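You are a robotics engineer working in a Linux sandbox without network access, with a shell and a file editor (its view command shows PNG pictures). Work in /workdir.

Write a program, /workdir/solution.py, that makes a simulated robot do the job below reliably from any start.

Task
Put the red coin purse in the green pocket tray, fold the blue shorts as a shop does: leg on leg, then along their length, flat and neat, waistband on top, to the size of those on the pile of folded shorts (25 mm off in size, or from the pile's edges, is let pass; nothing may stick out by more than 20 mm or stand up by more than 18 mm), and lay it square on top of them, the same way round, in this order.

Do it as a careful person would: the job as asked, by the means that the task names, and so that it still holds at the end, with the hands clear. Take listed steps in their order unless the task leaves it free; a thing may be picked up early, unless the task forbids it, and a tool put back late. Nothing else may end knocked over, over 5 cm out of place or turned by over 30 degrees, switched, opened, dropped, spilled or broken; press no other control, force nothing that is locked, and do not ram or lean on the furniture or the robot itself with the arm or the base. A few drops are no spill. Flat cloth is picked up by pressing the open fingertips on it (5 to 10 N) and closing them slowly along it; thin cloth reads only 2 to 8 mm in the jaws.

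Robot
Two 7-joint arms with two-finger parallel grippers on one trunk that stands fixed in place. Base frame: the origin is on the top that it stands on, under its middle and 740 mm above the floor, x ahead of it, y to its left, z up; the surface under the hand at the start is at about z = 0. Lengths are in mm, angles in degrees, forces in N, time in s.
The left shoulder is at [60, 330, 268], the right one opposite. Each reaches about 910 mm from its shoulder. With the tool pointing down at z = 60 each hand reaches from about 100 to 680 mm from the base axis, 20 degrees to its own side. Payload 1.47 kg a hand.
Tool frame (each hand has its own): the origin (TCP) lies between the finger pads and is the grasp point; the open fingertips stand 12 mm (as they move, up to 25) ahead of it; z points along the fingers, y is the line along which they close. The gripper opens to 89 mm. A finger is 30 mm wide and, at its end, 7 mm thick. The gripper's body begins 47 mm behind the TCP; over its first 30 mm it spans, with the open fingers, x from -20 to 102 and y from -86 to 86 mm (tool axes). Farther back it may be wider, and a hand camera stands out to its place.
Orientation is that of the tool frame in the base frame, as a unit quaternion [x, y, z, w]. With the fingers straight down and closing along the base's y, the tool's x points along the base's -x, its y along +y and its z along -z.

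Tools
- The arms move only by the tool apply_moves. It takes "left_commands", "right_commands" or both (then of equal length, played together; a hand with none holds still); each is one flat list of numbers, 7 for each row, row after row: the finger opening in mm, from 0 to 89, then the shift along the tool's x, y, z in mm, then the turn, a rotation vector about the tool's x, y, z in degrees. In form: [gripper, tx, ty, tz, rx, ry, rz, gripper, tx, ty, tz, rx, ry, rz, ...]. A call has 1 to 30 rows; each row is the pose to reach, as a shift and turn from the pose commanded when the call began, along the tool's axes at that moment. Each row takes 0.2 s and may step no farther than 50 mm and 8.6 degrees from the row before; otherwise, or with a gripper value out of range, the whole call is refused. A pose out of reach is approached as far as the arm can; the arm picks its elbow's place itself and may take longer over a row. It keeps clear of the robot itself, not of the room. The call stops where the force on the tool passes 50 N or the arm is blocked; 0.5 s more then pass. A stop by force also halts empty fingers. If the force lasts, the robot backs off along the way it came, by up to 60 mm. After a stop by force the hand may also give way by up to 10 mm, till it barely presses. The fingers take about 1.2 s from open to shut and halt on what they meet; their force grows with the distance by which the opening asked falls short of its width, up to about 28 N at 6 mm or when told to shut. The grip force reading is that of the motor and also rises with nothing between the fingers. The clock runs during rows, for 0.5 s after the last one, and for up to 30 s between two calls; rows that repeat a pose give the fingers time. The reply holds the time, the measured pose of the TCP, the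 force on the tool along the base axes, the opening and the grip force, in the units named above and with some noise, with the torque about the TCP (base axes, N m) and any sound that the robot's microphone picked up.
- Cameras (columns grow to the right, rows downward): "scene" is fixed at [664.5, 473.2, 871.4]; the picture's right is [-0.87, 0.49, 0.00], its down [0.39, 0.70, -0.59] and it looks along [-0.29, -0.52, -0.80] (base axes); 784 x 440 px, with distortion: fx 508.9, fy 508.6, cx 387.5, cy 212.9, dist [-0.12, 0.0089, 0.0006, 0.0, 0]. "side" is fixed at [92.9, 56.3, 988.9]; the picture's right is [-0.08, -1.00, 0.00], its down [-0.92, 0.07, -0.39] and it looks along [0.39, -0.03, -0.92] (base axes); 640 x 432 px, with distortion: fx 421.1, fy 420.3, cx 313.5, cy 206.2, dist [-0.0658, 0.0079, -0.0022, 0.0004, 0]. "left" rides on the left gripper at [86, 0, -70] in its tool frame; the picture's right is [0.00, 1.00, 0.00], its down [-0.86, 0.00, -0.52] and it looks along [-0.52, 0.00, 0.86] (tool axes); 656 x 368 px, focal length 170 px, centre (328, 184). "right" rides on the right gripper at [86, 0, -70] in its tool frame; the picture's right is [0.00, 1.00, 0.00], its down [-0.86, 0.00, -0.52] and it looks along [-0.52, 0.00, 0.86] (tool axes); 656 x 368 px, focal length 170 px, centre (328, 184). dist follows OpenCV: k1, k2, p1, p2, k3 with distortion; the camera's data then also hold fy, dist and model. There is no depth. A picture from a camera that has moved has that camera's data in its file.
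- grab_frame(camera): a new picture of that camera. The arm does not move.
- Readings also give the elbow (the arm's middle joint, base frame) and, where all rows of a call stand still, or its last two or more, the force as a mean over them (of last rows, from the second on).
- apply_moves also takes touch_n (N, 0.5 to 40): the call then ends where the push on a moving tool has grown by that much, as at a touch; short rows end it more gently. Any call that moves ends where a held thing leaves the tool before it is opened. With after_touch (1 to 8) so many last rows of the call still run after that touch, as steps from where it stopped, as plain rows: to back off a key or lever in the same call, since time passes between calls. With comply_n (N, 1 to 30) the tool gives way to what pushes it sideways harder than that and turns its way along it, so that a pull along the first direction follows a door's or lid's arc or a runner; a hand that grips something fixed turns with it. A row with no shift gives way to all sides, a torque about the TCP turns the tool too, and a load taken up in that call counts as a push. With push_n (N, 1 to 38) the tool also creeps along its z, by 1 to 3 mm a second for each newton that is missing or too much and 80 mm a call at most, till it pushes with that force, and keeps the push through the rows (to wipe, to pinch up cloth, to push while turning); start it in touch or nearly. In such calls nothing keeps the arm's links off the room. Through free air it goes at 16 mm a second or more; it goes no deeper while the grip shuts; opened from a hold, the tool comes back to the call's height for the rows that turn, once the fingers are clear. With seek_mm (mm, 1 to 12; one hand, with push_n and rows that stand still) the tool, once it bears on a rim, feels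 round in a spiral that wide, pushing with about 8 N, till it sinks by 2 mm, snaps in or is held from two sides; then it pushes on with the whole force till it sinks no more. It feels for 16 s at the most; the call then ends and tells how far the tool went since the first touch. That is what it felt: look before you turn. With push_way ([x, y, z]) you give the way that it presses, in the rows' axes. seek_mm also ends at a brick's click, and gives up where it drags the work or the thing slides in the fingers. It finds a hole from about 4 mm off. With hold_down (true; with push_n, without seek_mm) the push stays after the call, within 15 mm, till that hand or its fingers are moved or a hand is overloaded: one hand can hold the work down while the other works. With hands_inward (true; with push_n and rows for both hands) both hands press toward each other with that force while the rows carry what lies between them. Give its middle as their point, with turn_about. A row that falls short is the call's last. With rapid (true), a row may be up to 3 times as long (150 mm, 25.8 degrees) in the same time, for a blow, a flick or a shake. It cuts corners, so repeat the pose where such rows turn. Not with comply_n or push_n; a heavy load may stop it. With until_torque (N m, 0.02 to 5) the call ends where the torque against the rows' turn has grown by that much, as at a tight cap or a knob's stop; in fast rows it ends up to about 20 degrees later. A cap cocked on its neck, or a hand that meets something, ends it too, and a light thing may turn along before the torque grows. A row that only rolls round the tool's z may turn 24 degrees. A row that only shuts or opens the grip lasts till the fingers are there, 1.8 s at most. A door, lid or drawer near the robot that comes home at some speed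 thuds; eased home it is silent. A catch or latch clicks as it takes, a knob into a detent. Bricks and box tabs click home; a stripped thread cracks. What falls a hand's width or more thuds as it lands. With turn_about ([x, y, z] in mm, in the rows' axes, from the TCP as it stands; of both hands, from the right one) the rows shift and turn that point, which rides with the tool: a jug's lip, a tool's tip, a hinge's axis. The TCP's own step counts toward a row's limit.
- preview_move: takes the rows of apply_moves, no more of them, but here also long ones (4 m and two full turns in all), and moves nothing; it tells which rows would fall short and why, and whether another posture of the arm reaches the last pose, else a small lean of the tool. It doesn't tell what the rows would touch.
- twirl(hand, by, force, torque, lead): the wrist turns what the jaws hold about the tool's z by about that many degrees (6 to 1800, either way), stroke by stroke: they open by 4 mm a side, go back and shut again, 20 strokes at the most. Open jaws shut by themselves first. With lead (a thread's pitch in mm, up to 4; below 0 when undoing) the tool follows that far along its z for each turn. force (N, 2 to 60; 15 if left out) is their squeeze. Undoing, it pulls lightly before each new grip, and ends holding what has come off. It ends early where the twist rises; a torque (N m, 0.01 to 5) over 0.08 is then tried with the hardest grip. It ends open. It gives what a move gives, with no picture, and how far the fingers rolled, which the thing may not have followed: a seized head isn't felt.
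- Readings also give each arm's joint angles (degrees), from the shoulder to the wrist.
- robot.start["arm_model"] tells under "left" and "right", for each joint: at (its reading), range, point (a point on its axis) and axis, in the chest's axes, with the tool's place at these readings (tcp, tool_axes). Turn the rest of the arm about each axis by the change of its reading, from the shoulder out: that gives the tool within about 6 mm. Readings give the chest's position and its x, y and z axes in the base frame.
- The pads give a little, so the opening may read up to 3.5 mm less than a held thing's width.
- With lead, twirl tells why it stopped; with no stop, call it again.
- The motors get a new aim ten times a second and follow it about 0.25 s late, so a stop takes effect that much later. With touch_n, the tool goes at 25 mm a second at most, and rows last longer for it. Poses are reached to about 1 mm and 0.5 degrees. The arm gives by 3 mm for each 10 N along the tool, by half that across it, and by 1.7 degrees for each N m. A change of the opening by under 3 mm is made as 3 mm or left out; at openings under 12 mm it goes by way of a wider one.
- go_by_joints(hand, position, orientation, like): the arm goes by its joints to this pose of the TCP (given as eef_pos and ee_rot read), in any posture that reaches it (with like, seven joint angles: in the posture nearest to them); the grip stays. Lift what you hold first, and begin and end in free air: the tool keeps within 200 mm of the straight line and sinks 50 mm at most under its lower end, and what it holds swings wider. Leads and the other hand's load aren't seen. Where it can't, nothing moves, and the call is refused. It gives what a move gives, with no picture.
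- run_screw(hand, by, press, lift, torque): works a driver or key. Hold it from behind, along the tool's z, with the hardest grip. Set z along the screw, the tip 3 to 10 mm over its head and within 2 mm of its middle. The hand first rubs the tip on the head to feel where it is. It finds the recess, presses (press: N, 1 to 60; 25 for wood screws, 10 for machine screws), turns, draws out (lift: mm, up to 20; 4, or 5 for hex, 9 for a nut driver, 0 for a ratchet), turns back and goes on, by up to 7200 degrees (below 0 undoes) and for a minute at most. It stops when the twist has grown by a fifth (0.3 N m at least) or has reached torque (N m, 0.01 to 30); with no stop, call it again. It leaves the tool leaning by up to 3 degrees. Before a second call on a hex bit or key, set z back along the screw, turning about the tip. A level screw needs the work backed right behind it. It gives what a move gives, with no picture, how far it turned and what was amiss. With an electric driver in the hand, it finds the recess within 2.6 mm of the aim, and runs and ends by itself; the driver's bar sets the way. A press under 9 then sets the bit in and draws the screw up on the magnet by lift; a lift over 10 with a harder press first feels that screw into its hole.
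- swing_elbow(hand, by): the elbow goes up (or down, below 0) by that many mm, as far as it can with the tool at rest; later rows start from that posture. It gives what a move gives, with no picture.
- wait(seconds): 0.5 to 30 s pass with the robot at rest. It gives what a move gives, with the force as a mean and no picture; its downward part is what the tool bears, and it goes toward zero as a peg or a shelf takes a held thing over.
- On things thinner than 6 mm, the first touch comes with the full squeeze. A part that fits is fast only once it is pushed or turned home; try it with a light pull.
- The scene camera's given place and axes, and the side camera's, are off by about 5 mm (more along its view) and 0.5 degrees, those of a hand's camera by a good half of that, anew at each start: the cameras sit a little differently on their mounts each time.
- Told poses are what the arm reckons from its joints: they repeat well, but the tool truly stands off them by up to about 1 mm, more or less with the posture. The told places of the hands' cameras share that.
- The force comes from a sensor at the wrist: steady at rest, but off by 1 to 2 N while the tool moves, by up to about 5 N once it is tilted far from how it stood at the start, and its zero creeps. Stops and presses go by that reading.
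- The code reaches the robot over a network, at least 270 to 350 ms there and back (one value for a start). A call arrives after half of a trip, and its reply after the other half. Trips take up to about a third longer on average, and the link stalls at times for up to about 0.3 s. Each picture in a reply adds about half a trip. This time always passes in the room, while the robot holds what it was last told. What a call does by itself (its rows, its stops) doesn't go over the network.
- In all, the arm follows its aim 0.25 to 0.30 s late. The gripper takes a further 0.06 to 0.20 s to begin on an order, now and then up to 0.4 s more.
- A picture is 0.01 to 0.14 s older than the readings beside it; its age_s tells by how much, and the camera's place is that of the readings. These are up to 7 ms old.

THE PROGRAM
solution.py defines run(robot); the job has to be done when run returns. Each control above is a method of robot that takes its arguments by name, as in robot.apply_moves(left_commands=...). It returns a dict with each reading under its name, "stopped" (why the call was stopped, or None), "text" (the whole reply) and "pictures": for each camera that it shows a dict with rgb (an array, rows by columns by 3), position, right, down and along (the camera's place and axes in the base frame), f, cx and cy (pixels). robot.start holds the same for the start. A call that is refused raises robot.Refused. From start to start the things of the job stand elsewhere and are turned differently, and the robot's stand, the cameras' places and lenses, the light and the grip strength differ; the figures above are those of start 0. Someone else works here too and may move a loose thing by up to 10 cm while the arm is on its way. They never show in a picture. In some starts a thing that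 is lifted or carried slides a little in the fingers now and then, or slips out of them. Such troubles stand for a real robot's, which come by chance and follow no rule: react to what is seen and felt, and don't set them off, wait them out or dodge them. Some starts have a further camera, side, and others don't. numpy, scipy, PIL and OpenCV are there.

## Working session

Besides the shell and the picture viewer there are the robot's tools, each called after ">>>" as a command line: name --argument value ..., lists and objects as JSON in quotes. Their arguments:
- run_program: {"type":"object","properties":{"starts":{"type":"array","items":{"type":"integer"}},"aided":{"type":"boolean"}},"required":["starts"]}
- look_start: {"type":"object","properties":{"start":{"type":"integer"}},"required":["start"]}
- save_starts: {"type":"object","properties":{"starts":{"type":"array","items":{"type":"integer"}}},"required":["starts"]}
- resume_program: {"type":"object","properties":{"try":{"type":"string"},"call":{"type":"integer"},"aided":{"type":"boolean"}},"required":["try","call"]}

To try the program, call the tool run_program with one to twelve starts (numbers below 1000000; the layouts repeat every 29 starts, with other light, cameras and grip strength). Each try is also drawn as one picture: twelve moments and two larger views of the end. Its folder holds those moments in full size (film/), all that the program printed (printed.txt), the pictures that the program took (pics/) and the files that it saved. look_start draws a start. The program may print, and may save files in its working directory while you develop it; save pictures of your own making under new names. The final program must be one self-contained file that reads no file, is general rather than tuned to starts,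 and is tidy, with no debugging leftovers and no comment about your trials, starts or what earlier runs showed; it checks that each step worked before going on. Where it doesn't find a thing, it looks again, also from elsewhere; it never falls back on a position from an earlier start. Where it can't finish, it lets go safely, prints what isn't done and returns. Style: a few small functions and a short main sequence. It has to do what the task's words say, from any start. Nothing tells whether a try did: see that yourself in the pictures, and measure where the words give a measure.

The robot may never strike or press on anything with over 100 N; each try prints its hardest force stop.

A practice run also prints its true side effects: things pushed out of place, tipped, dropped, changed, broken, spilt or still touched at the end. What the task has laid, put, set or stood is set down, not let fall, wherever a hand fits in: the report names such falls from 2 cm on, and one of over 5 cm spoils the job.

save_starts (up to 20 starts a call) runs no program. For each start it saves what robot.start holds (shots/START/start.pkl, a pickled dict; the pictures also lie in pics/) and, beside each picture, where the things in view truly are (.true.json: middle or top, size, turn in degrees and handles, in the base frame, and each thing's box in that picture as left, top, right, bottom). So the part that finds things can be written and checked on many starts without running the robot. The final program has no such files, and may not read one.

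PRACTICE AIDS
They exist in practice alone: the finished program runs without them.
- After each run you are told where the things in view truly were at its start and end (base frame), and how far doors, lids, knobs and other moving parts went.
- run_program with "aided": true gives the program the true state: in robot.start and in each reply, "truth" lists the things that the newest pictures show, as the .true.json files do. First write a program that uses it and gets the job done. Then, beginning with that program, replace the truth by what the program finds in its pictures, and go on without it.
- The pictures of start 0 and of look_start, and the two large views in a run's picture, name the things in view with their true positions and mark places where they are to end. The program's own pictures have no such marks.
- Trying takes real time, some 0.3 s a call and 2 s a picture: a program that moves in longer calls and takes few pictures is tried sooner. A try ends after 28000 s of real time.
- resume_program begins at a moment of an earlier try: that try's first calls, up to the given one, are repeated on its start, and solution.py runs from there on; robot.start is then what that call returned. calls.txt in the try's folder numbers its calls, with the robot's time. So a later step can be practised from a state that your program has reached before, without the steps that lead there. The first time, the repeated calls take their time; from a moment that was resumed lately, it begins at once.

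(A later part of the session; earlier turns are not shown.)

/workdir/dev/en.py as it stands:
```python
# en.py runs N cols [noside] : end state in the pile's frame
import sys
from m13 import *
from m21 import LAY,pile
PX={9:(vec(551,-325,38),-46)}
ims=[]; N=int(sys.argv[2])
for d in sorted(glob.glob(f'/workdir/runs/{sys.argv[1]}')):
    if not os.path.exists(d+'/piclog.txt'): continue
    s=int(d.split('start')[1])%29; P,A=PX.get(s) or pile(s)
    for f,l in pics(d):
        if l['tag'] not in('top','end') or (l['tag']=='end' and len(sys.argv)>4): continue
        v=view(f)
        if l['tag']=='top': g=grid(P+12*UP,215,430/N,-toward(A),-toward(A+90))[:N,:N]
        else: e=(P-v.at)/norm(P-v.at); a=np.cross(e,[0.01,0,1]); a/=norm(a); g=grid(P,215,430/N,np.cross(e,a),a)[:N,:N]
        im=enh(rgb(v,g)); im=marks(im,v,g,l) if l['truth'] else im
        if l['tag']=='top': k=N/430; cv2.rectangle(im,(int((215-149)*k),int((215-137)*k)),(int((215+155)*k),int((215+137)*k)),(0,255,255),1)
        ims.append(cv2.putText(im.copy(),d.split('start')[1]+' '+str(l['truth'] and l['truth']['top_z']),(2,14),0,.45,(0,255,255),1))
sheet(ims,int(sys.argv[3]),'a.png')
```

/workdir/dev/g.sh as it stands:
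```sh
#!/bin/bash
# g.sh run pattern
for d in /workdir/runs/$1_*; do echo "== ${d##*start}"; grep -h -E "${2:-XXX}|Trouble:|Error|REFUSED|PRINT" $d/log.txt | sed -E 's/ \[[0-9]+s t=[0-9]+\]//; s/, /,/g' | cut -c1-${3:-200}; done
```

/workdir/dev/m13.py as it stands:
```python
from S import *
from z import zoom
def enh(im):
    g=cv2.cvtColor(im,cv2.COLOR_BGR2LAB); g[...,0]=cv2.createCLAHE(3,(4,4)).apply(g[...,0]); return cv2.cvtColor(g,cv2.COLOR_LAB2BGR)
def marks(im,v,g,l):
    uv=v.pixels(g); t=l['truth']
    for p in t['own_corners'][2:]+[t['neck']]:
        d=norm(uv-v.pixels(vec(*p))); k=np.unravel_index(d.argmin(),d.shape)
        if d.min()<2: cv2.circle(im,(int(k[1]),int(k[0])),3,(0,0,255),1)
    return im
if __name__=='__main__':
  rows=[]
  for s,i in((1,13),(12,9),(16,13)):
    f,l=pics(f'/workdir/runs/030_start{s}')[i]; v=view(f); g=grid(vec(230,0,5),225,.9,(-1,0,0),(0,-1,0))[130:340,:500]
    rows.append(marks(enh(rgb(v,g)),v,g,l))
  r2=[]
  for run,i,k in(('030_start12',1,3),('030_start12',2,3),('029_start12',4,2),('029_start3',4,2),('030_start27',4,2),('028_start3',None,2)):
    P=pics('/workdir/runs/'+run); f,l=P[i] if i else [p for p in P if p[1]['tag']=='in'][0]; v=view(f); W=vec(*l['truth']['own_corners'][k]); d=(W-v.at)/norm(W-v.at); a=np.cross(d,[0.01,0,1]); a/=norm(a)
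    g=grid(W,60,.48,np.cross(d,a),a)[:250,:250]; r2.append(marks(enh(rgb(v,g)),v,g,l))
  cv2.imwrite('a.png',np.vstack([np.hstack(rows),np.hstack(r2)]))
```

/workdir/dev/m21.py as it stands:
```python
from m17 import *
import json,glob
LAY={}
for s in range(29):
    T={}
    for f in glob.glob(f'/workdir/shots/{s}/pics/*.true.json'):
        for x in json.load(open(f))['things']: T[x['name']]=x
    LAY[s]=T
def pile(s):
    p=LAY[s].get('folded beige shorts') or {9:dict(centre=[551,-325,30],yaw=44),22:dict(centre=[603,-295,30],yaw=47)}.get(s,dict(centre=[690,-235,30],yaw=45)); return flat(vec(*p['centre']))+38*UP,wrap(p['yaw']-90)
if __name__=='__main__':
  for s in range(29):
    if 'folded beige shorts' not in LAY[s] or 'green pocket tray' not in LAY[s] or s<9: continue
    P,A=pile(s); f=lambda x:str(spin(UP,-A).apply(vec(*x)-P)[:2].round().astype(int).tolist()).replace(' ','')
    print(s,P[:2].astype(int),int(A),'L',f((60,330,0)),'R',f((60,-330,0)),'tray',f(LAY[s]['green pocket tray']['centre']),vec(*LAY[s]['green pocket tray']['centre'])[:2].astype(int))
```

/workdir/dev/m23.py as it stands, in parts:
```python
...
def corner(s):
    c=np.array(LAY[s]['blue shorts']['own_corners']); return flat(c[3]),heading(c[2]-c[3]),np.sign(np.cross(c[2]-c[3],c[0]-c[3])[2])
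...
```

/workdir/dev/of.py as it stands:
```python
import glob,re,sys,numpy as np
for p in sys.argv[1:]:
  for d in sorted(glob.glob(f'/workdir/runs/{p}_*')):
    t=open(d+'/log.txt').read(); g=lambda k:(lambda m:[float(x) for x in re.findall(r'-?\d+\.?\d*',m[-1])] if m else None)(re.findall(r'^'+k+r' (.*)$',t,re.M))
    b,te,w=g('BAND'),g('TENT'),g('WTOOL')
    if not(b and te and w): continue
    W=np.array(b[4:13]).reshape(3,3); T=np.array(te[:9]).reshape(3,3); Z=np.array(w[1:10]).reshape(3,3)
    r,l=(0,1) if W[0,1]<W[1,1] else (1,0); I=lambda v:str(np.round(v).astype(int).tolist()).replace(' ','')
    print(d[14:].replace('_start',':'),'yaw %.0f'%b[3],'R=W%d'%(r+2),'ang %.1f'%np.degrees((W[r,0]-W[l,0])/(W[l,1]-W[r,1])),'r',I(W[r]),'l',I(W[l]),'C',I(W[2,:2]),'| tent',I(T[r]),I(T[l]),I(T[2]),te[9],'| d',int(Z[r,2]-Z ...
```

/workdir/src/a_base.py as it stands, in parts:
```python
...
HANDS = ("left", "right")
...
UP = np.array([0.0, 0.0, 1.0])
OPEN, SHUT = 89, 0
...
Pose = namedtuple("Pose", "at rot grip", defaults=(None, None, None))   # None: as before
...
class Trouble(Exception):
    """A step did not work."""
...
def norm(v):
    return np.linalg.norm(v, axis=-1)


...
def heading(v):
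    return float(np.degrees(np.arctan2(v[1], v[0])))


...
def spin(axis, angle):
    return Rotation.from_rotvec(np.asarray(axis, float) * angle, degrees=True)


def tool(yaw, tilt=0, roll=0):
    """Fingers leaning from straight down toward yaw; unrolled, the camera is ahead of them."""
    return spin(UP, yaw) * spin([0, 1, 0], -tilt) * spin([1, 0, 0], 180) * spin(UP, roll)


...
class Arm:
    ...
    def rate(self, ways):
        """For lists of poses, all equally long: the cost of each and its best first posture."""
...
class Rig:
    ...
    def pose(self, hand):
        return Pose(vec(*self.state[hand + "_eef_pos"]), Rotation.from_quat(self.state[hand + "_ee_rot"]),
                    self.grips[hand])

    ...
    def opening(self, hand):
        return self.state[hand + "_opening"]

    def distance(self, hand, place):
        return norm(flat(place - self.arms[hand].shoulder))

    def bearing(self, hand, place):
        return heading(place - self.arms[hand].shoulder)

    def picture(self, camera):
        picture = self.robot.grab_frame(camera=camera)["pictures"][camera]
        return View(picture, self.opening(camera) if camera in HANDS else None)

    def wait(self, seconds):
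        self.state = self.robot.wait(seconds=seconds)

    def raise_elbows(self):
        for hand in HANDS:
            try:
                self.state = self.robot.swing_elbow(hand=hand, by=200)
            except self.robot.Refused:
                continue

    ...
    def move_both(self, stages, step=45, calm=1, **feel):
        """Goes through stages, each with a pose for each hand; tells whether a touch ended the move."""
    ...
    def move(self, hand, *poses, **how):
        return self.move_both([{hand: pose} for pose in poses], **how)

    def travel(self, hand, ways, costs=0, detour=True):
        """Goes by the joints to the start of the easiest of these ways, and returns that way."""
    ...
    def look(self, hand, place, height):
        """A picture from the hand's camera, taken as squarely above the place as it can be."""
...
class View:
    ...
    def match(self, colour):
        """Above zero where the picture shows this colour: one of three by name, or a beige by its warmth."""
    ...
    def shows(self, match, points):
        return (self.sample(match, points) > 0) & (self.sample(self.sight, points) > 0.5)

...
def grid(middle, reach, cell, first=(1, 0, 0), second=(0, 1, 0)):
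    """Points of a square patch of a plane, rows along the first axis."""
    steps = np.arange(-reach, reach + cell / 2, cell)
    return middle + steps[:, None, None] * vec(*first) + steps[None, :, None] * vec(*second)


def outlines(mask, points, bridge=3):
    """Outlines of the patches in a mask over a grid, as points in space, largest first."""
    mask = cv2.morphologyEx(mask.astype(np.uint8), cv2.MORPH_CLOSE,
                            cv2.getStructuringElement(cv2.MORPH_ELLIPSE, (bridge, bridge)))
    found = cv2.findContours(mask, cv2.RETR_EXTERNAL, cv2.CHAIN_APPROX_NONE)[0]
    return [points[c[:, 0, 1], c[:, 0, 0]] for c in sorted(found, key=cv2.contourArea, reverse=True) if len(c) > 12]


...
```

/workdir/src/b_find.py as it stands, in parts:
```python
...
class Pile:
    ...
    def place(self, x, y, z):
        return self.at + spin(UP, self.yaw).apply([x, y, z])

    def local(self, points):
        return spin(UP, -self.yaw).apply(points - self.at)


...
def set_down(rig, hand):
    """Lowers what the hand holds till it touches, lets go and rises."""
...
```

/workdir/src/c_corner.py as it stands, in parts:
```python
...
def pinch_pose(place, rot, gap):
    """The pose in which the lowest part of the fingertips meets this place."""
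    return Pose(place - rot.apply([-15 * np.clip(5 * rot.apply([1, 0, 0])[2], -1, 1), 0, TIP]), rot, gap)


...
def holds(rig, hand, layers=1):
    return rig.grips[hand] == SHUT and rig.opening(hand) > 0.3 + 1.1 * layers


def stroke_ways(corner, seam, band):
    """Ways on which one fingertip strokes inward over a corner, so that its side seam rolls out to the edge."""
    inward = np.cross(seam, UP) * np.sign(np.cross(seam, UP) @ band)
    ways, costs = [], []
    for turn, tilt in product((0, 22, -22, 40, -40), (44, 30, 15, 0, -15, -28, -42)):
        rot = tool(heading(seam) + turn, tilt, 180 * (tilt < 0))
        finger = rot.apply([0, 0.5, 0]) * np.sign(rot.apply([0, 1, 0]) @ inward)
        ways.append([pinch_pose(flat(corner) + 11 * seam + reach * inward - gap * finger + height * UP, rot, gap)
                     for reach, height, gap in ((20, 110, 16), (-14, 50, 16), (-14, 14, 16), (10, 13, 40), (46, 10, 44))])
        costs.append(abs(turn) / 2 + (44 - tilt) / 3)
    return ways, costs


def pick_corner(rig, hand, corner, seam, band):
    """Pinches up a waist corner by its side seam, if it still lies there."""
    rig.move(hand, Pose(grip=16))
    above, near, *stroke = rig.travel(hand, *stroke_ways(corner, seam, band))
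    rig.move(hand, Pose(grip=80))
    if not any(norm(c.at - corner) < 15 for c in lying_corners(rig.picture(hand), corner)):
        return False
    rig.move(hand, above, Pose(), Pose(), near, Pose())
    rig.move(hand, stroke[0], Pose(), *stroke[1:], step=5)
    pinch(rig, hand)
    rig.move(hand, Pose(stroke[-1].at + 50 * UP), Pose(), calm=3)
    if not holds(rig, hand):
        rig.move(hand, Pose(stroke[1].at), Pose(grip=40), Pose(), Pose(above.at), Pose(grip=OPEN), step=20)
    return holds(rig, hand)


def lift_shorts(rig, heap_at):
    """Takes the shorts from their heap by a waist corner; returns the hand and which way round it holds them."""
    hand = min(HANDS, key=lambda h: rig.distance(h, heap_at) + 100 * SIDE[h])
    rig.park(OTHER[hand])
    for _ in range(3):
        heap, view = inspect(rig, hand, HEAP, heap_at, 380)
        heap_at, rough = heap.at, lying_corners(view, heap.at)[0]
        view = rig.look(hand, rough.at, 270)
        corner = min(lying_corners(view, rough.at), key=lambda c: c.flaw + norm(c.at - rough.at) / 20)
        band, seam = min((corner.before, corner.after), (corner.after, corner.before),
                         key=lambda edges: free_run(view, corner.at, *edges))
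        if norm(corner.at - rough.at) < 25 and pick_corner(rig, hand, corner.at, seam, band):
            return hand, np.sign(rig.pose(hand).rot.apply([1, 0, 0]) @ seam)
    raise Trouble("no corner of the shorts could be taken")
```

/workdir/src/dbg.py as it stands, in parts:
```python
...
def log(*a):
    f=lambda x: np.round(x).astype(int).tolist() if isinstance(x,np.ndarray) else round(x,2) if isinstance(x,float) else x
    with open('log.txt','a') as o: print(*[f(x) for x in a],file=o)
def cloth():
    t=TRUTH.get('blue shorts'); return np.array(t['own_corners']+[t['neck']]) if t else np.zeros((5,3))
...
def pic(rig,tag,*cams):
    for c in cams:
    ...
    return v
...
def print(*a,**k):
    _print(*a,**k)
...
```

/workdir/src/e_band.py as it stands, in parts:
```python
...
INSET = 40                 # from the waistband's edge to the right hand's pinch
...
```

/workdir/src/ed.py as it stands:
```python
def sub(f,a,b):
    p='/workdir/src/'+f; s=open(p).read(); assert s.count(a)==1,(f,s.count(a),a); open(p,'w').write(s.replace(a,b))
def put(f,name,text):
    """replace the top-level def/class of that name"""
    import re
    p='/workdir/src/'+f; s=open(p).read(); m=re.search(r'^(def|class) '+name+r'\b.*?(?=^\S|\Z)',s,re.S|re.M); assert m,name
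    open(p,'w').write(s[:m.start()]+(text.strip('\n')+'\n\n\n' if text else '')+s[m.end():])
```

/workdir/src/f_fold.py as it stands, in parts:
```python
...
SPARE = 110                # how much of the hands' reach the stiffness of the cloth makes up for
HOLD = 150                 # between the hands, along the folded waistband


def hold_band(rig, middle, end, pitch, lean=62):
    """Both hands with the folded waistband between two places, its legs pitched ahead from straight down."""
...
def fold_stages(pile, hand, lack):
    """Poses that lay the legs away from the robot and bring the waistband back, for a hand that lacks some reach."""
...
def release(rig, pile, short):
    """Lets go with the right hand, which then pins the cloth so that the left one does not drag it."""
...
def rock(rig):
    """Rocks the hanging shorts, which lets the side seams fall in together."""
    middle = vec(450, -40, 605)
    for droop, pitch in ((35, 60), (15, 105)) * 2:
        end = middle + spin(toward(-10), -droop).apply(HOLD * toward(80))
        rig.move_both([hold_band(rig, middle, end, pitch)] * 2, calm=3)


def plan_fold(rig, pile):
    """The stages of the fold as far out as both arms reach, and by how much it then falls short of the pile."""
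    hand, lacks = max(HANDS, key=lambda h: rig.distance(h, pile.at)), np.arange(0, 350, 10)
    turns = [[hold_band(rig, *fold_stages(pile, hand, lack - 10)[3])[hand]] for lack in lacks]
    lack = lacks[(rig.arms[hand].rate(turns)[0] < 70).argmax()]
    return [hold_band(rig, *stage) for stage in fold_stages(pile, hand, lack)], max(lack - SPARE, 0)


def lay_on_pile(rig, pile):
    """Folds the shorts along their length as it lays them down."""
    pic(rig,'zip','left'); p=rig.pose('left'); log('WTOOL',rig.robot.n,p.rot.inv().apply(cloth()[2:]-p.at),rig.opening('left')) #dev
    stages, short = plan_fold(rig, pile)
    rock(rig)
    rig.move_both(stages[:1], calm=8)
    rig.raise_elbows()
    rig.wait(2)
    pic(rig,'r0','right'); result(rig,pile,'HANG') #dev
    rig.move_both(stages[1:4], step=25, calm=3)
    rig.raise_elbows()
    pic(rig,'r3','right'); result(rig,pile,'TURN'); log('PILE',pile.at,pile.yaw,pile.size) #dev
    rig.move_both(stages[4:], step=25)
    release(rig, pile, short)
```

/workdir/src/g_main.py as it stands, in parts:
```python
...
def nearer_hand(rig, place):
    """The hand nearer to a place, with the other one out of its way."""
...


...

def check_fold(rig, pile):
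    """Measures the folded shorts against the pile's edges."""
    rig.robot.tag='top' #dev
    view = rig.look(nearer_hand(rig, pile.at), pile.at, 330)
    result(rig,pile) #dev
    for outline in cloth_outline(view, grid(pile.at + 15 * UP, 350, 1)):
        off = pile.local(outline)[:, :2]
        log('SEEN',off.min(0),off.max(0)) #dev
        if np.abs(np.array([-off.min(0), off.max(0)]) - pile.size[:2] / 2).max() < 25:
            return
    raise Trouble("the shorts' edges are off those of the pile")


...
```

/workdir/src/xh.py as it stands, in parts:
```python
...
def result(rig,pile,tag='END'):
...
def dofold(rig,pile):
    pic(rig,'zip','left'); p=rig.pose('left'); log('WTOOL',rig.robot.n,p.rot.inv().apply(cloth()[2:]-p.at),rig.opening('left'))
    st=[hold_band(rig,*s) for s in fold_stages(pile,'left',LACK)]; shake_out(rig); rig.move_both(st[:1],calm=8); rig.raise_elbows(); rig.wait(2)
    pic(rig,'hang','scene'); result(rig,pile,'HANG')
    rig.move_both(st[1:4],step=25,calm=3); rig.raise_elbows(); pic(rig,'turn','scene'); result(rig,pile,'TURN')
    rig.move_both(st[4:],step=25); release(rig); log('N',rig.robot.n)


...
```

View /workdir/dev/a.png

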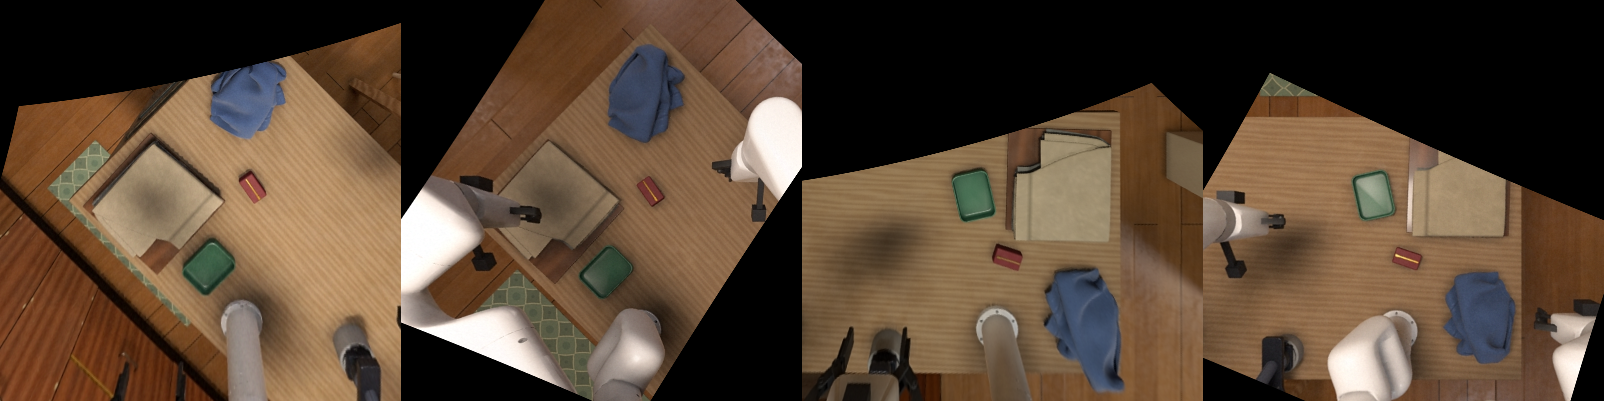

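```bash
cd /workdir/src; python3 - <<'E'
from ed import *
sub('c_corner.py','def stroke_ways(corner, seam, band):','def stroke_ways(corner, seam, band, trial):')
sub('c_corner.py','(44, 30, 15, 0, -15, -28, -42)):','(44, 30, 15, 0, -15, -28, -42)[trial:]):')
sub('c_corner.py','def pick_corner(rig, hand, corner, seam, band):','def pick_corner(rig, hand, corner, ways, costs):')
sub('c_corner.py','rig.travel(hand, *stroke_ways(corner, seam, band))','rig.travel(hand, ways, costs)')
sub('c_corner.py','    for _ in range(3):\n        heap','    for trial in range(4):\n        heap')
sub('c_corner.py','''        if norm(corner.at - rough.at) < 25 and pick_corner(rig, hand, corner.at, seam, band):
            return hand, np.sign(rig.pose(hand).rot.apply([1, 0, 0]) @ seam)
''','''        ways, costs = stroke_ways(corner.at, seam, band, trial)
        try:
            if norm(corner.at - rough.at) < 25 and pick_corner(rig, hand, corner.at, ways, costs):
                return hand, np.sign(rig.pose(hand).rot.apply([1, 0, 0]) @ seam)
        except Trouble as trouble:
            print("Trying the corner again:", trouble)
            set_down(rig, hand)
''')
put('f_fold.py','hold_band','''def hold_band(rig, depth, middle, end, pitch, lean=62):
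    """Both hands with the doubled waistband between two places, its legs pitched ahead from straight down."""
    yaw = heading(end - middle) - 90
    frame = spin(UP, yaw) * spin([1, 0, 0], np.degrees(np.arcsin((end - middle)[2] / norm(end - middle))))
    splay = np.clip(rig.bearing("left", end) + 12 - yaw, 5, 45)     # keeps the left wrist from locking straight
    left = frame * spin([0, 1, 0], -pitch) * tool(90, splay, 180)
    right = frame * tool(80, lean, 180 - min(90, pitch * 72 / lean))
    return {"right": Pose(middle + right.apply([INSET, 0, 0]), right), "left": Pose(end + left.apply(depth * UP), left)}
''')
sub('f_fold.py','along the folded waistband\n','along the doubled waistband\nDEPTH = 12                 # from its edge to the left hand\'s grip\n')
sub('f_fold.py','hold_band(rig, middle, end, pitch)]','hold_band(rig, DEPTH, middle, end, pitch)]')
put('f_fold.py','plan_fold','''def plan_fold(rig, pile):
    """The stages of the fold as far out as both arms reach, and by how much it then falls short of the pile."""
    hand, lacks = max(HANDS, key=lambda h: rig.distance(h, pile.at)), np.arange(0, 350, 10)
    turns = [[hold_band(rig, DEPTH, *fold_stages(pile, hand, lack - 10)[3])[hand]] for lack in lacks]
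    lack = lacks[(rig.arms[hand].rate(turns)[0] < 70).argmax()]
    return fold_stages(pile, hand, lack), max(lack - SPARE, 0)


def hang_true(rig, pile, stage, short):
    """Hangs the shorts over the pile. Legs that hang askew show how deep the left hand truly grips."""
    depth = DEPTH
    for _ in range(3):
        rig.move_both([hold_band(rig, depth, *stage)], calm=8)
        rig.raise_elbows()
        rig.wait(2)
        view, spots = rig.picture("right"), grid(pile.place(-30 - short, -70, 100), 100, 2)
        legs = outlines(view.shows(view.match("blue") + 0.06, spots), spots)
        if not (legs and holds(rig, "left", 3) and holds(rig, "right", 3)):
            raise Trouble("the shorts slipped out of a hand")
        askew = pile.local(legs[0])[:, 1].min() + pile.size[1] / 4
        log('ASK',depth,askew); result(rig,pile,'HANG') #dev
        if abs(askew) < 9:
            break
        depth = np.clip(depth + 0.45 * askew, -12, 25)
    return depth
''')
put('f_fold.py','lay_on_pile','''def lay_on_pile(rig, pile):
    """Folds the shorts along their length as it lays them down."""
    pic(rig,'zip','left'); p=rig.pose('left'); log('WTOOL',rig.robot.n,p.rot.inv().apply(cloth()[2:]-p.at),rig.opening('left')) #dev
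    stages, short = plan_fold(rig, pile)
    log('PILE',pile.at,pile.yaw,pile.size,short) #dev
    rock(rig)
    depth = hang_true(rig, pile, stages[0], short)
    stages = [hold_band(rig, depth, *stage) for stage in stages]
    rig.move_both(stages[:4], step=25, calm=3)
    rig.raise_elbows()
    pic(rig,'r3','right'); result(rig,pile,'TURN') #dev
    rig.move_both(stages[4:], step=25)
    release(rig, pile, short)


def flatten(rig, hand, pile):
    """Pats the fold flat, row by row, as deep as a first touch shows the cloth to give."""
    def over(spot, height, rot):
        return pinch_pose(pile.place(*spot, height), rot, 22)

    across = np.linspace(100, -125, 6)
    spots = [(pile.size[0] / 2 - back, y) for back, way in ((20, 1), (50, -1), (80, 1)) for y in across[::way]]
    turns = list(product((0, 45, -45, 90, -90), (20, 35, 50)))
    ways = [[over(spots[i], height, tool(pile.yaw + turn, tilt)) for i, height in ((8, 130), (0, 10), (5, 10), (12, 10))]
            for turn, tilt in turns]
    rot = rig.travel(hand, ways, [abs(turn) / 9 + tilt / 3 for turn, tilt in turns])[0].rot
    rig.move(hand, over(spots[2], 90, rot), over(spots[2], 50, rot), step=20)
    rig.move(hand, over(spots[2], -5, rot), step=5, touch_n=12)
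    low = rig.pose(hand).at[2] - over(spots[2], 0, rot).at[2]
    log('LOW',low) #dev
    rig.move(hand, *[over(spot, low + up, rot) for spot in spots[2:3] + spots for up in (50, 8, 0, 0, 0, 50)][5:], step=35)
    rig.move(hand, over(spots[-1], 130, rot)._replace(grip=OPEN))
''')
sub('g_main.py','def check_fold(rig, pile):','def check_fold(rig, hand, pile):')
sub('g_main.py','rig.look(nearer_hand(rig, pile.at), pile.at, 330)','rig.look(hand, pile.at, 330)')
sub('g_main.py','''        check_fold(rig, pile)
''','''        hand = nearer_hand(rig, pile.at)
        flatten(rig, hand, pile)
        check_fold(rig, hand, pile)
''')
E
sed -i 's/hold_band(rig,/hold_band(rig,DEPTH,/g' xh.py; ./fin; ./mk
```

```text
981 ../solution.py
```

>>> run_program --starts '[117,132,143,133,141,137,118,120,122,126,128,129]' --aided true

```text
start 117: the program ran to its end; ended at 314 s after 149 calls; force stops 0; side effects: none; picture: runs/136_start117/film.png
truly, at the start (base frame, mm): red coin purse middle [208.0, -128.0, 10.0], turned 142.0 degrees; din dish top [370.0, 121.0, 4.0], turned 149.0 degrees; blue shorts middle [295.0, -381.0, 34.0], its own corners (two of the hem, then the upper outer ends) [[320.0, -421.0, 1.0], [405.0, -323.0, 1.0], [331.0, -250.0, 6.0], [208.0, -336.0, 2.0]], the middle of its top edge [334.0, -313.0, 1.0], 18% lying open; folded beige shorts middle [517.0, -83.0, 30.0], turned 44.0 degrees; green pocket tray middle [370.0, 121.0, 11.0], turned 149.0 degrees; folded grey shorts middle [539.0, -88.0, 14.0], turned 41.0 degrees; linen board middle [522.0, -82.0, 3.0], turned 43.0 degrees
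truly, at the end (base frame, mm): red coin purse middle [372.0, 124.0, 14.0], turned 59.0 degrees; din dish top [370.0, 121.0, 4.0], turned 149.0 degrees; blue shorts middle [473.0, -36.0, 68.0], its own corners (two of the hem, then the upper outer ends) [[442.0, 2.0, 40.0], [577.0, -97.0, 39.0], [537.0, 38.0, 43.0], [413.0, -4.0, 147.0]], the middle of its top edge [525.0, 39.0, 72.0], 17% lying open
Trying the corner again: a hand could not reach its place
Not done: fold the shorts and lay them on the pile (the waistband's free end was not seen).

start 132: the program ran to its end; ended at 299 s after 129 calls; force stops 0; side effects: none; picture: runs/136_start132/film.png
truly, at the start (base frame, mm): red coin purse middle [479.0, 297.0, 10.0], turned -145.0 degrees; din dish top [238.0, 429.0, 4.0], turned -135.0 degrees; blue shorts middle [772.0, 303.0, 34.0], its own corners (two of the hem, then the upper outer ends) [[809.0, 332.0, 1.0], [702.0, 406.0, 1.0], [638.0, 325.0, 5.0], [737.0, 212.0, 2.0]], the middle of its top edge [701.0, 335.0, 1.0], 18% lying open; green pocket tray middle [238.0, 429.0, 11.0], turned -135.0 degrees; folded beige shorts middle [422.0, 592.0, 30.0], turned 139.0 degrees; folded grey shorts middle [425.0, 613.0, 14.0], turned 136.0 degrees; linen board middle [420.0, 596.0, 3.0], turned 137.0 degrees
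truly, at the end (base frame, mm): red coin purse middle [237.0, 431.0, 14.0], turned 135.0 degrees; din dish top [238.0, 429.0, 4.0], turned -135.0 degrees; blue shorts middle [402.0, -65.0, 31.0], its own corners (two of the hem, then the upper outer ends) [[404.0, 78.0, 1.0], [408.0, -32.0, 1.0], [535.0, -63.0, 6.0], [480.0, 18.0, 2.0]], the middle of its top edge [362.0, -18.0, 5.0], 19% lying open; folded beige shorts middle [422.0, 592.0, 30.0], turned 139.0 degrees
Not done: fold the shorts and lay them on the pile (the ends of the waistband could not be joined).

start 143: the program ran to its end; ended at 345 s after 148 calls; force stops 0; side effects: none; picture: runs/136_start143/film.png
truly, at the start (base frame, mm): red coin purse middle [279.0, -361.0, 10.0], turned 72.0 degrees; din dish top [468.0, -261.0, 4.0], turned 103.0 degrees; blue shorts middle [97.0, -579.0, 34.0], its own corners (two of the hem, then the upper outer ends) [[80.0, -623.0, 1.0], [210.0, -631.0, 1.0], [223.0, -528.0, 5.0], [80.0, -483.0, 2.0]], the middle of its top edge [174.0, -569.0, 1.0], 18% lying open; folded beige shorts middle [502.0, -516.0, 30.0], turned -1.0 degrees; folded grey shorts middle [515.0, -536.0, 14.0], turned -3.0 degrees; linen board middle [507.0, -519.0, 3.0], turned -2.0 degrees; green pocket tray middle [468.0, -261.0, 11.0], turned 103.0 degrees
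truly, at the end (base frame, mm): red coin purse middle [467.0, -258.0, 14.0], turned 13.0 degrees; din dish top [468.0, -261.0, 4.0], turned 103.0 degrees; blue shorts middle [476.0, -108.0, 16.0], its own corners (two of the hem, then the upper outer ends) [[563.0, -277.0, 1.0], [595.0, -320.0, 6.0], [565.0, -13.0, 38.0], [564.0, 29.0, 41.0]], the middle of its top edge [422.0, 93.0, 12.0], 40% lying open; folded beige shorts middle [502.0, -516.0, 30.0], turned -1.0 degrees
Trying the corner again: a hand could not reach its place
Not done: fold the shorts and lay them on the pile (a hand could not reach its place).

start 133: the program ran to its end; ended at 352 s after 139 calls; force stops 0; side effects: none; picture: runs/136_start133/film.png
truly, at the start (base frame, mm): red coin purse middle [237.0, -163.0, 10.0], turned 149.0 degrees; din dish top [370.0, 65.0, 4.0], turned 125.0 degrees; blue shorts middle [262.0, -485.0, 34.0], its own corners (two of the hem, then the upper outer ends) [[292.0, -520.0, 1.0], [362.0, -411.0, 1.0], [278.0, -350.0, 5.0], [169.0, -453.0, 2.0]], the middle of its top edge [291.0, -412.0, 1.0], 18% lying open; folded beige shorts middle [519.0, -139.0, 30.0], turned 48.0 degrees; folded grey shorts middle [541.0, -143.0, 14.0], turned 45.0 degrees; green pocket tray middle [370.0, 65.0, 11.0], turned 125.0 degrees; linen board middle [524.0, -138.0, 3.0], turned 46.0 degrees
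truly, at the end (base frame, mm): red coin purse middle [373.0, 69.0, 14.0], turned -145.0 degrees; din dish top [370.0, 65.0, 4.0], turned 125.0 degrees; blue shorts middle [508.0, -155.0, 50.0], its own corners (two of the hem, then the upper outer ends) [[544.0, -7.0, 45.0], [598.0, -33.0, 40.0], [442.0, -21.0, 57.0], [443.0, -19.0, 41.0]], the middle of its top edge [319.0, -150.0, 50.0], 32% lying open

start 141: the program ran to its end; ended at 317 s after 124 calls; force stops 0; side effects: none; picture: runs/136_start141/film.png
truly, at the start (base frame, mm): red coin purse middle [386.0, -302.0, 10.0], turned 113.0 degrees; din dish top [471.0, -113.0, 4.0], turned 142.0 degrees; blue shorts middle [425.0, -581.0, 34.0], its own corners (two of the hem, then the upper outer ends) [[456.0, -615.0, 1.0], [523.0, -504.0, 1.0], [437.0, -445.0, 5.0], [331.0, -551.0, 2.0]], the middle of its top edge [451.0, -507.0, 1.0], 18% lying open; green pocket tray middle [471.0, -113.0, 11.0], turned 142.0 degrees; folded beige shorts middle [698.0, -250.0, 30.0], turned 47.0 degrees; folded grey shorts middle [722.0, -253.0, 14.0], turned 44.0 degrees; linen board middle [703.0, -248.0, 3.0], turned 46.0 degrees
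truly, at the end (base frame, mm): red coin purse middle [470.0, -112.0, 14.0], turned 52.0 degrees; din dish top [471.0, -113.0, 4.0], turned 142.0 degrees; blue shorts middle [680.0, -269.0, 52.0], its own corners (two of the hem, then the upper outer ends) [[648.0, -152.0, 39.0], [756.0, -139.0, 40.0], [624.0, -140.0, 60.0], [640.0, -149.0, 52.0]], the middle of its top edge [506.0, -269.0, 41.0], 30% lying open

start 137: the program ran to its end; ended at 269 s after 111 calls; force stops 0; side effects: none; picture: runs/136_start137/film.png
truly, at the start (base frame, mm): red coin purse middle [379.0, -389.0, 10.0], turned 129.0 degrees; din dish top [498.0, -175.0, 4.0], turned 130.0 degrees; blue shorts middle [380.0, -654.0, 34.0], its own corners (two of the hem, then the upper outer ends) [[403.0, -695.0, 1.0], [492.0, -600.0, 1.0], [420.0, -524.0, 5.0], [295.0, -606.0, 2.0]], the middle of its top edge [421.0, -588.0, 1.0], 18% lying open; green pocket tray middle [498.0, -175.0, 11.0], turned 130.0 degrees
truly, at the end (base frame, mm): red coin purse middle [498.0, -175.0, 14.0], turned -140.0 degrees; din dish top [498.0, -175.0, 4.0], turned 130.0 degrees; blue shorts middle [623.0, -352.0, 53.0], its own corners (two of the hem, then the upper outer ends) [[664.0, -215.0, 13.0], [713.0, -253.0, 39.0], [549.0, -244.0, 51.0], [564.0, -240.0, 23.0]], the middle of its top edge [439.0, -372.0, 42.0], 29% lying open
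Not done: fold the shorts and lay them on the pile (a hand could not reach its place).

start 118: the program ran to its end; ended at 331 s after 135 calls; force stops 0; side effects: none; picture: runs/136_start118/film.png
truly, at the start (base frame, mm): red coin purse middle [323.0, -221.0, 10.0], turned 144.0 degrees; din dish top [438.0, 50.0, 4.0], turned 126.0 degrees; blue shorts middle [325.0, -497.0, 34.0], its own corners (two of the hem, then the upper outer ends) [[351.0, -536.0, 1.0], [434.0, -436.0, 1.0], [357.0, -365.0, 5.0], [237.0, -455.0, 2.0]], the middle of its top edge [362.0, -428.0, 1.0], 18% lying open; green pocket tray middle [438.0, 50.0, 11.0], turned 126.0 degrees; folded beige shorts middle [599.0, -144.0, 30.0], turned 50.0 degrees; folded grey shorts middle [620.0, -147.0, 14.0], turned 48.0 degrees; linen board middle [604.0, -142.0, 3.0], turned 49.0 degrees
truly, at the end (base frame, mm): red coin purse middle [439.0, 49.0, 14.0], turned -145.0 degrees; din dish top [438.0, 50.0, 4.0], turned 126.0 degrees; blue shorts middle [585.0, -166.0, 48.0], its own corners (two of the hem, then the upper outer ends) [[594.0, -17.0, 49.0], [642.0, -65.0, 45.0], [506.0, -23.0, 47.0], [513.0, -20.0, 29.0]], the middle of its top edge [396.0, -155.0, 41.0], 31% lying open

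start 120: the program ran to its end; ended at 302 s after 114 calls; force stops 0; side effects: none; picture: runs/136_start120/film.png
truly, at the start (base frame, mm): red coin purse middle [362.0, -324.0, 10.0], turned 133.0 degrees; din dish top [521.0, -79.0, 4.0], turned 148.0 degrees; blue shorts middle [415.0, -639.0, 34.0], its own corners (two of the hem, then the upper outer ends) [[443.0, -676.0, 1.0], [520.0, -571.0, 1.0], [440.0, -505.0, 5.0], [324.0, -600.0, 2.0]], the middle of its top edge [448.0, -568.0, 1.0], 18% lying open; green pocket tray middle [521.0, -79.0, 11.0], turned 148.0 degrees; folded beige shorts middle [664.0, -282.0, 30.0], turned 49.0 degrees; linen board middle [669.0, -280.0, 3.0], turned 48.0 degrees; folded grey shorts middle [685.0, -285.0, 14.0], turned 47.0 degrees
truly, at the end (base frame, mm): red coin purse middle [523.0, -75.0, 14.0], turned 58.0 degrees; din dish top [521.0, -78.0, 4.0], turned 148.0 degrees; blue shorts middle [671.0, -294.0, 48.0], its own corners (two of the hem, then the upper outer ends) [[709.0, -128.0, 39.0], [750.0, -180.0, 39.0], [585.0, -169.0, 52.0], [586.0, -156.0, 35.0]], the middle of its top edge [473.0, -296.0, 43.0], 32% lying open

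start 122: the program ran to its end; ended at 311 s after 124 calls; force stops 0; side effects: none; picture: runs/136_start122/film.png
truly, at the start (base frame, mm): red coin purse middle [308.0, -361.0, 10.0], turned 161.0 degrees; din dish top [374.0, -154.0, 4.0], turned 164.0 degrees; blue shorts middle [297.0, -616.0, 34.0], its own corners (two of the hem, then the upper outer ends) [[309.0, -661.0, 1.0], [420.0, -594.0, 1.0], [371.0, -502.0, 5.0], [228.0, -547.0, 2.0]], the middle of its top edge [355.0, -563.0, 1.0], 18% lying open; green pocket tray middle [374.0, -154.0, 11.0], turned 164.0 degrees; folded beige shorts middle [582.0, -308.0, 30.0], turned 47.0 degrees; folded grey shorts middle [605.0, -311.0, 14.0], turned 44.0 degrees; linen board middle [586.0, -307.0, 3.0], turned 46.0 degrees
truly, at the end (base frame, mm): red coin purse middle [378.0, -157.0, 14.0], turned -105.0 degrees; din dish top [374.0, -154.0, 4.0], turned 164.0 degrees; blue shorts middle [577.0, -320.0, 49.0], its own corners (two of the hem, then the upper outer ends) [[627.0, -163.0, 50.0], [662.0, -196.0, 40.0], [512.0, -182.0, 52.0], [499.0, -179.0, 29.0]], the middle of its top edge [378.0, -303.0, 45.0], 32% lying open; folded beige shorts middle [582.0, -308.0, 30.0], turned 47.0 degrees

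start 126: the program ran to its end; ended at 315 s after 124 calls; force stops 0; side effects: none; picture: runs/136_start126/film.png
truly, at the start (base frame, mm): red coin purse middle [333.0, -242.0, 10.0], turned 104.0 degrees; din dish top [441.0, -101.0, 4.0], turned 135.0 degrees; blue shorts middle [365.0, -608.0, 34.0], its own corners (two of the hem, then the upper outer ends) [[386.0, -650.0, 1.0], [480.0, -561.0, 1.0], [413.0, -481.0, 5.0], [282.0, -555.0, 2.0]], the middle of its top edge [410.0, -545.0, 1.0], 18% lying open; green pocket tray middle [441.0, -101.0, 11.0], turned 135.0 degrees; folded beige shorts middle [632.0, -239.0, 30.0], turned 47.0 degrees; folded grey shorts middle [655.0, -242.0, 14.0], turned 44.0 degrees; linen board middle [637.0, -238.0, 3.0], turned 46.0 degrees
truly, at the end (base frame, mm): red coin purse middle [441.0, -101.0, 14.0], turned 45.0 degrees; din dish top [441.0, -101.0, 4.0], turned 135.0 degrees; blue shorts middle [641.0, -255.0, 49.0], its own corners (two of the hem, then the upper outer ends) [[710.0, -91.0, 39.0], [737.0, -141.0, 42.0], [583.0, -132.0, 54.0], [572.0, -117.0, 39.0]], the middle of its top edge [444.0, -247.0, 47.0], 32% lying open
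Not done: fold the shorts and lay them on the pile (the shorts' edges are off those of the pile).

start 128: the program ran to its end; ended at 315 s after 123 calls; force stops 0; side effects: none; picture: runs/136_start128/film.png
truly, at the start (base frame, mm): red coin purse middle [381.0, -217.0, 10.0], turned 143.0 degrees; din dish top [463.0, -66.0, 4.0], turned 125.0 degrees; blue shorts middle [375.0, -540.0, 34.0], its own corners (two of the hem, then the upper outer ends) [[389.0, -584.0, 1.0], [496.0, -511.0, 1.0], [442.0, -422.0, 5.0], [302.0, -475.0, 2.0]], the middle of its top edge [429.0, -484.0, 1.0], 18% lying open; green pocket tray middle [463.0, -66.0, 11.0], turned 125.0 degrees; folded beige shorts middle [666.0, -202.0, 30.0], turned 48.0 degrees; folded grey shorts middle [688.0, -206.0, 14.0], turned 46.0 degrees; linen board middle [670.0, -201.0, 3.0], turned 47.0 degrees
truly, at the end (base frame, mm): red coin purse middle [462.0, -68.0, 14.0], turned -146.0 degrees; din dish top [463.0, -65.0, 4.0], turned 125.0 degrees; blue shorts middle [650.0, -215.0, 50.0], its own corners (two of the hem, then the upper outer ends) [[682.0, -57.0, 51.0], [731.0, -97.0, 39.0], [577.0, -78.0, 48.0], [576.0, -78.0, 26.0]], the middle of its top edge [456.0, -210.0, 45.0], 30% lying open

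start 129: the program ran to its end; ended at 298 s after 120 calls; force stops 0; side effects: none; picture: runs/136_start129/film.png
truly, at the start (base frame, mm): red coin purse middle [415.0, -291.0, 10.0], turned 158.0 degrees; din dish top [471.0, -53.0, 4.0], turned 143.0 degrees; blue shorts middle [437.0, -523.0, 34.0], its own corners (two of the hem, then the upper outer ends) [[461.0, -562.0, 1.0], [547.0, -464.0, 1.0], [472.0, -391.0, 6.0], [349.0, -478.0, 2.0]], the middle of its top edge [476.0, -455.0, 1.0], 18% lying open; green pocket tray middle [471.0, -53.0, 11.0], turned 143.0 degrees; folded beige shorts middle [655.0, -219.0, 30.0], turned 46.0 degrees
truly, at the end (base frame, mm): red coin purse middle [470.0, -53.0, 14.0], turned -127.0 degrees; din dish top [471.0, -53.0, 4.0], turned 143.0 degrees; blue shorts middle [639.0, -244.0, 51.0], its own corners (two of the hem, then the upper outer ends) [[712.0, -146.0, 48.0], [807.0, -195.0, 48.0], [654.0, -62.0, 38.0], [665.0, -83.0, 25.0]], the middle of its top edge [487.0, -104.0, 28.0], 32% lying open
Not done: fold the shorts and lay them on the pile (stopped in row 4 (right hand): the held thing left the tool; the commanded pose is now the measured one).
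```

```bash
cd /workdir/dev; ./g.sh 136 "^(END|CRASH|SEEN|ASK|LOW)" 130 | tr '\n' ' ' | sed 's/==/\n/g'; echo; python3 of.py 136 | sed 's/yaw.* r / /'; python3 en.py '136_*' 200 8
```

```text
 117 PRINT Trying the corner again: a hand could not reach its place PRINT Not done: fold the shorts and lay them on the pile (the waistband's free end was not seen). 
 118 ASK 12 -31.18 ASK -2.03 -34.23 ASK -12.0 -37.29 LOW 4.52 END [[-87,97,11],[-19,92,7],[-150,36,9],[-147,43,-9],[-149,-136,3]] box [-149,-136] [129,130] top 72.0 SEEN [-146,-157] [140,131] 
 120 ASK 12 7.4 LOW 7.32 END [[-70,146,1],[-4,135,1],[-135,34,14],[-143,44,-3],[-135,-136,5]] box [-133,-141] [134,154] top 69.0 SEEN [-139,-142] [139,166] 
 122 ASK 12 -12.25 ASK 6.49 -16.53 ASK -0.95 -16.53 LOW 2.62 END [[-71,135,12],[-23,135,2],[-141,42,14],[-153,35,-9],[-155,-138,7]] box [-155,-147] [131,137] top 69.0 SEEN [-148,-150] [140,160] 
 126 ASK 12 18.3 ASK 20.23 15.47 ASK 25.0 19.73 LOW 5.62 END [[-47,163,1],[7,146,4],[-110,45,16],[-128,49,1],[-130,-134,9]] box [-130,-134] [159,177] top 73.0 SEEN [-126,-137] [154,175] PRINT Not done: fold the shorts and lay them on the pile (the shorts' edges are off those of the pile). 
 128 ASK 12 -19.0 ASK 3.45 -20.49 ASK -5.77 -26.45 LOW -1.38 END [[-87,123,13],[-23,126,1],[-151,38,10],[-152,37,-12],[-153,-141,7]] box [-153,-152] [109,129] top 78.0 SEEN [-147,-154] [119,152] 
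 129 ASK 12 -31.07 ASK -1.98 -36.38 ASK -12.0 -42.19 LOW -1.78 PRINT Not done: fold the shorts and lay them on the pile (stopped in row 4 (right hand): the held thing left the tool; the command 
 132 PRINT Not done: fold the shorts and lay them on the pile (the ends of the waistband could not be joined). 
 133 ASK 12 0.95 LOW 3.72 END [[-70,115,7],[-13,132,2],[-136,35,19],[-136,37,3],[-138,-143,12]] box [-138,-143] [150,124] top 80.0 SEEN [-140,-147] [144,154] 
 137 ASK 12 -11.19 ASK 6.96 -15.51 ASK -0.02 -21.31 PRINT Not done: fold the shorts and lay them on the pile (a hand could not reach its place). 
 141 ASK 12 -33.87 ASK -3.24 -35.31 ASK -12.0 -35.52 LOW 5.92 END [[-104,41,1],[-35,125,2],[-130,33,22],[-112,38,14],[-126,-142,3]] box [-126,-160] [116,145] top 74.0 SEEN [-136,-161] [129,154] 
 143 PRINT Trying the corner again: a hand could not reach its place PRINT Not done: fold the shorts and lay them on the pile (a hand could not reach its place). 
136:118  [-1,-177,16] l [-15,189,4] C [-4,-5] | tent [-41,7,177] [-50,-41,177] [-42,3,0] 5.1 | d 1 -1
136:120  [-5,-191,19] l [-10,187,6] C [-3,-6] | tent [-44,23,190] [-37,-50,175] [-42,1,3] 7.7 | d -12 -10
136:122  [0,-186,20] l [-2,188,7] C [-5,-2] | tent [-42,17,180] [-42,-52,173] [-42,-5,-8] 5.5 | d -10 -3
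136:126  [5,-189,18] l [-6,186,7] C [-2,-3] | tent [-49,20,182] [-42,-53,172] [-34,-1,-8] 7.2 | d -19 -7
136:128  [-10,-189,16] l [-10,193,7] C [-5,0] | tent [-46,27,179] [-58,-40,172] [-38,-1,-8] 5.5 | d -3 -1
136:129  [1,-191,17] l [-4,189,6] C [0,-5] | tent [3,33,183] [-43,-4,180] [-34,2,-4] 7.0 | d 19 -3
136:133  [-4,-172,18] l [-5,192,8] C [-6,8] | tent [-53,-9,167] [-45,-66,169] [-37,-6,-4] 5.5 | d -3 -3
136:137  [-6,-187,21] l [-6,188,6] C [-4,-3] | tent [-48,17,186] [-35,-45,177] [-41,2,-5] 7.8 | d -5 -8
136:141  [-5,-192,15] l [-4,190,8] C [-3,-2] | tent [1,40,185] [-45,-13,182] [-38,7,-1] 7.6 | d 19 -4
136:143  [-9,-167,13] l [-2,191,5] C [-3,-2] | tent [-46,4,163] [-50,-54,173] [-38,-4,-7] 5.9 | d 2 2
```

View /workdir/dev/a.png

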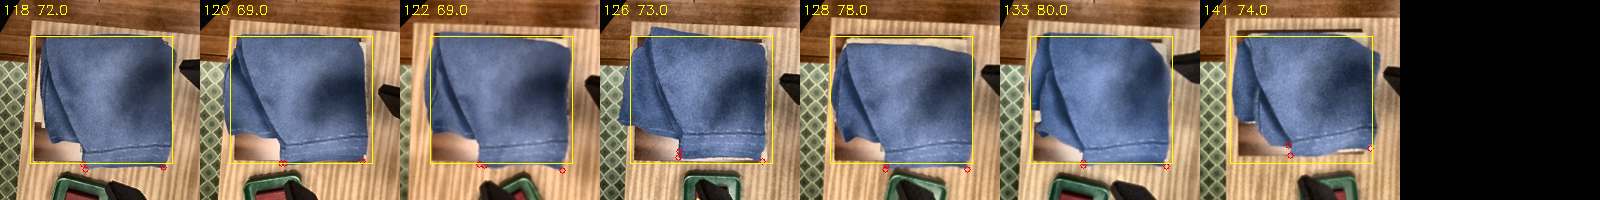

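```bash
cd /workdir/runs; f(){ echo "== $1"; grep -B$2 -m1 "PRINT Not done" 136_start$1/log.txt | sed -E 's/ \[[0-9]+s t=[0-9]+\]//; s/, /,/g' | cut -c1-210 | grep -v PRINT; }; f 129 6; f 137 4; f 143 3; f 132 13; grep -E "PICK|EST|pick_corner|pinch" 136_start117/log.txt | sed -E 's/ \[[0-9]+s t=[0-9]+\]//; s/, /,/g' | cut -c1-120 | tail -16; grep -E "PICK|GRIP|BAND" 136_start132/log.txt; grep -A1 "Trying" -B3 136_start143/log.txt | cut -c1-200
```

```text
== 129
#113 flatten R(707 -361 64) o=22.7 F(-1 0 5) q(-2 43 7 85 -31 52 98) 
LOW -1.78
#114 flatten R(706 -362 111) o=22.4 F(0 0 0) q(-4 39 9 84 -30 57 95) 
#115 flatten R(569 -366 74) o=22.4 F(-1 -0 5) q(-5 19 7 122 -35 40 105) 
#116 flatten R(702 -331 73) o=23.7 F(-3 1 17) q(-2 42 10 86 -33 54 101) 
#117 flatten R(734 -324 101) o=21.8 F(0 0 -0) q(0 47 9 72 -30 63 97) stopped in row 4 (right hand): the held thing left the tool; the commanded pose is now the measured 
== 137
#106 release R(603 -344 104) o=13.9 F(1 -0 0) q(7 16 -11 124 34 29 22) 
#107 release R(604 -344 81) o=13.9 F(1 -0 2) q(6 19 -9 124 38 26 19) stopped in row 8 (right hand): the force on the tool changed by as much as was asked; the commanded 
#108 draw_out L(508 -219 83) o=22.0 F(-0 1 -1) q(-114 -84 88 30 -91 -64 86) 
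      ! ['left hand out of reach,approached as far as the arm can: row 6 (row 6: the arm is stretched; short by 24.0 mm and 1.0 degrees)']
== 143
#143 rock L(488 102 568) o=7.3 F(-1 -1 -1) q(-41 -59 58 142 21 -23 -46) R(488 -54 608) o=5.9 F(-0 1 1) q(42 -10 -19 83 30 72 41) 
#144 hang_true L(619 -338 518) o=7.3 F(-22 2 -10) q(50 67 6 20 8 1 -87) R(493 -352 564) o=7.6 F(19 -0 8) q(-2 -34 4 114 -16 55 112) 
      ! ['left hand out of reach,approached as far as the arm can: row 15 (row 15: the arm is stretched; short by 19.0 mm and 2.0 degrees)']
== 132
BAND [217,-26,0] -7.63 [[249,301,5],[-16,188,11],[77,215,2]]
#114 take_middle R(257 -31 38) o=85.7 F(0 -0 1) q(-34 -44 95 147 64 51 18) 
#115   pic35 right pin [[308,-236,15],[576,6,2],[504,239,5],[227,163,11],[322,177,2]] 73.0
#116 pinch R(258 -30 16) o=86.0 F(-0 -1 2) q(-38 -45 101 146 68 48 16) stopped in row 7 (right hand): the force on the tool changed by as much as was asked; the commanded 
#117 pinch R(258 -30 28) o=4.8 F(1 -0 5) q(-36 -44 98 146 66 50 17) 
#118 join_ends* L(447 128 622) o=88.8 F(-1 0 0) q(16 -3 -17 73 56 107 -77) 
#120 join_ends R(429 -60 608) o=4.5 F(0 -0 -2) q(-117 -22 100 37 59 126 120) 
#121 join_ends L(444 110 560) o=88.8 F(-1 0 0) q(17 -10 -13 91 52 96 -83) 
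#122 join_ends 
#123   pic36 left tent [[406,24,399],[395,-40,31],[479,-54,130],[492,27,407],[381,-38,283]] 628.0
TENT [[170,-48,449],[-9,-54,223],[106,51,310]] 4.5
#124 join_ends L(436 16 523) o=17.9 F(-1 0 0) q(22 -11 -4 98 52 81 -80) 
#125 join_ends L(439 40 474) o=2.0 F(-1 -0 0) q(21 -13 -6 108 53 79 -88) 
#46 pick_corner* R(212 -349 138) o=15.6 F(0 0 0) q(22 -44 -60 160 -9 81 -131) 
#48 pick_corner R(212 -349 138) o=80.0 F(0 0 0) q(22 -44 -59 160 -9 81 -131) 
#49   pic11 right pick_corner [[320,-421,1],[405,-323,1],[331,-250,6],[208,-336,2],[334,-313,1]] 115.0
#50 pick_corner R(187 -352 93) o=15.6 F(0 1 0) q(20 -41 -66 165 -15 75 -136) 
#51 pick_corner R(226 -354 38) o=42.8 F(-2 0 1) q(50 -28 -90 161 -9 58 -142) 
#52 pinch R(227 -354 30) o=43.2 F(-1 0 5) q(54 -27 -95 161 -10 56 -142) stopped in row 4 (right hand): the force on the 
#53 pinch R(228 -353 30) o=4.8 F(0 0 10) q(54 -28 -95 161 -10 56 -142) 
#54 pick_corner R(225 -352 86) o=2.3 F(0 0 -1) q(34 -35 -72 160 -10 69 -136) 
PICK right -1.0
EST 0 -125.54 74.77 [42,97,8]
EST 55.0 -56.43 85.2 [60,92,15]
EST 62.0 -52.17 88.56 [59,95,17]
EST -50.0 -28.73 78.48 [183,-35,-5]
EST 0.0 -125.59 76.36 [30,87,5]
EST 55.0 -51.36 82.43 [57,90,14]
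EST 20.0 -65.54 78.13 [73,90,9]
PICK left 1.0
GRIP [7, -103, 50] 2.8 CW2 191 CW3 192
BAND [217, -26, 0] -7.63 [[249, 301, 5], [-16, 188, 11], [77, 215, 2]]
#31   pic8 right pick_corner [[80,-623,1],[210,-631,1],[223,-528,5],[80,-483,2],[174,-569,1]] 115.0
#32 [60s t=66] pick_corner R(69 -472 98) o=15.9 F(1 -2 0) q(-74 -39 43 174 -6 69 135) 
      ! ["right hand out of reach, approached as far as the arm can: row 5 (row 5: the arm would meet the robot's body; short by 23.0 mm and 0.0 degrees)"]
PRINT Trying the corner again: a hand could not reach its place
#33 [61s t=68] set_down 
```

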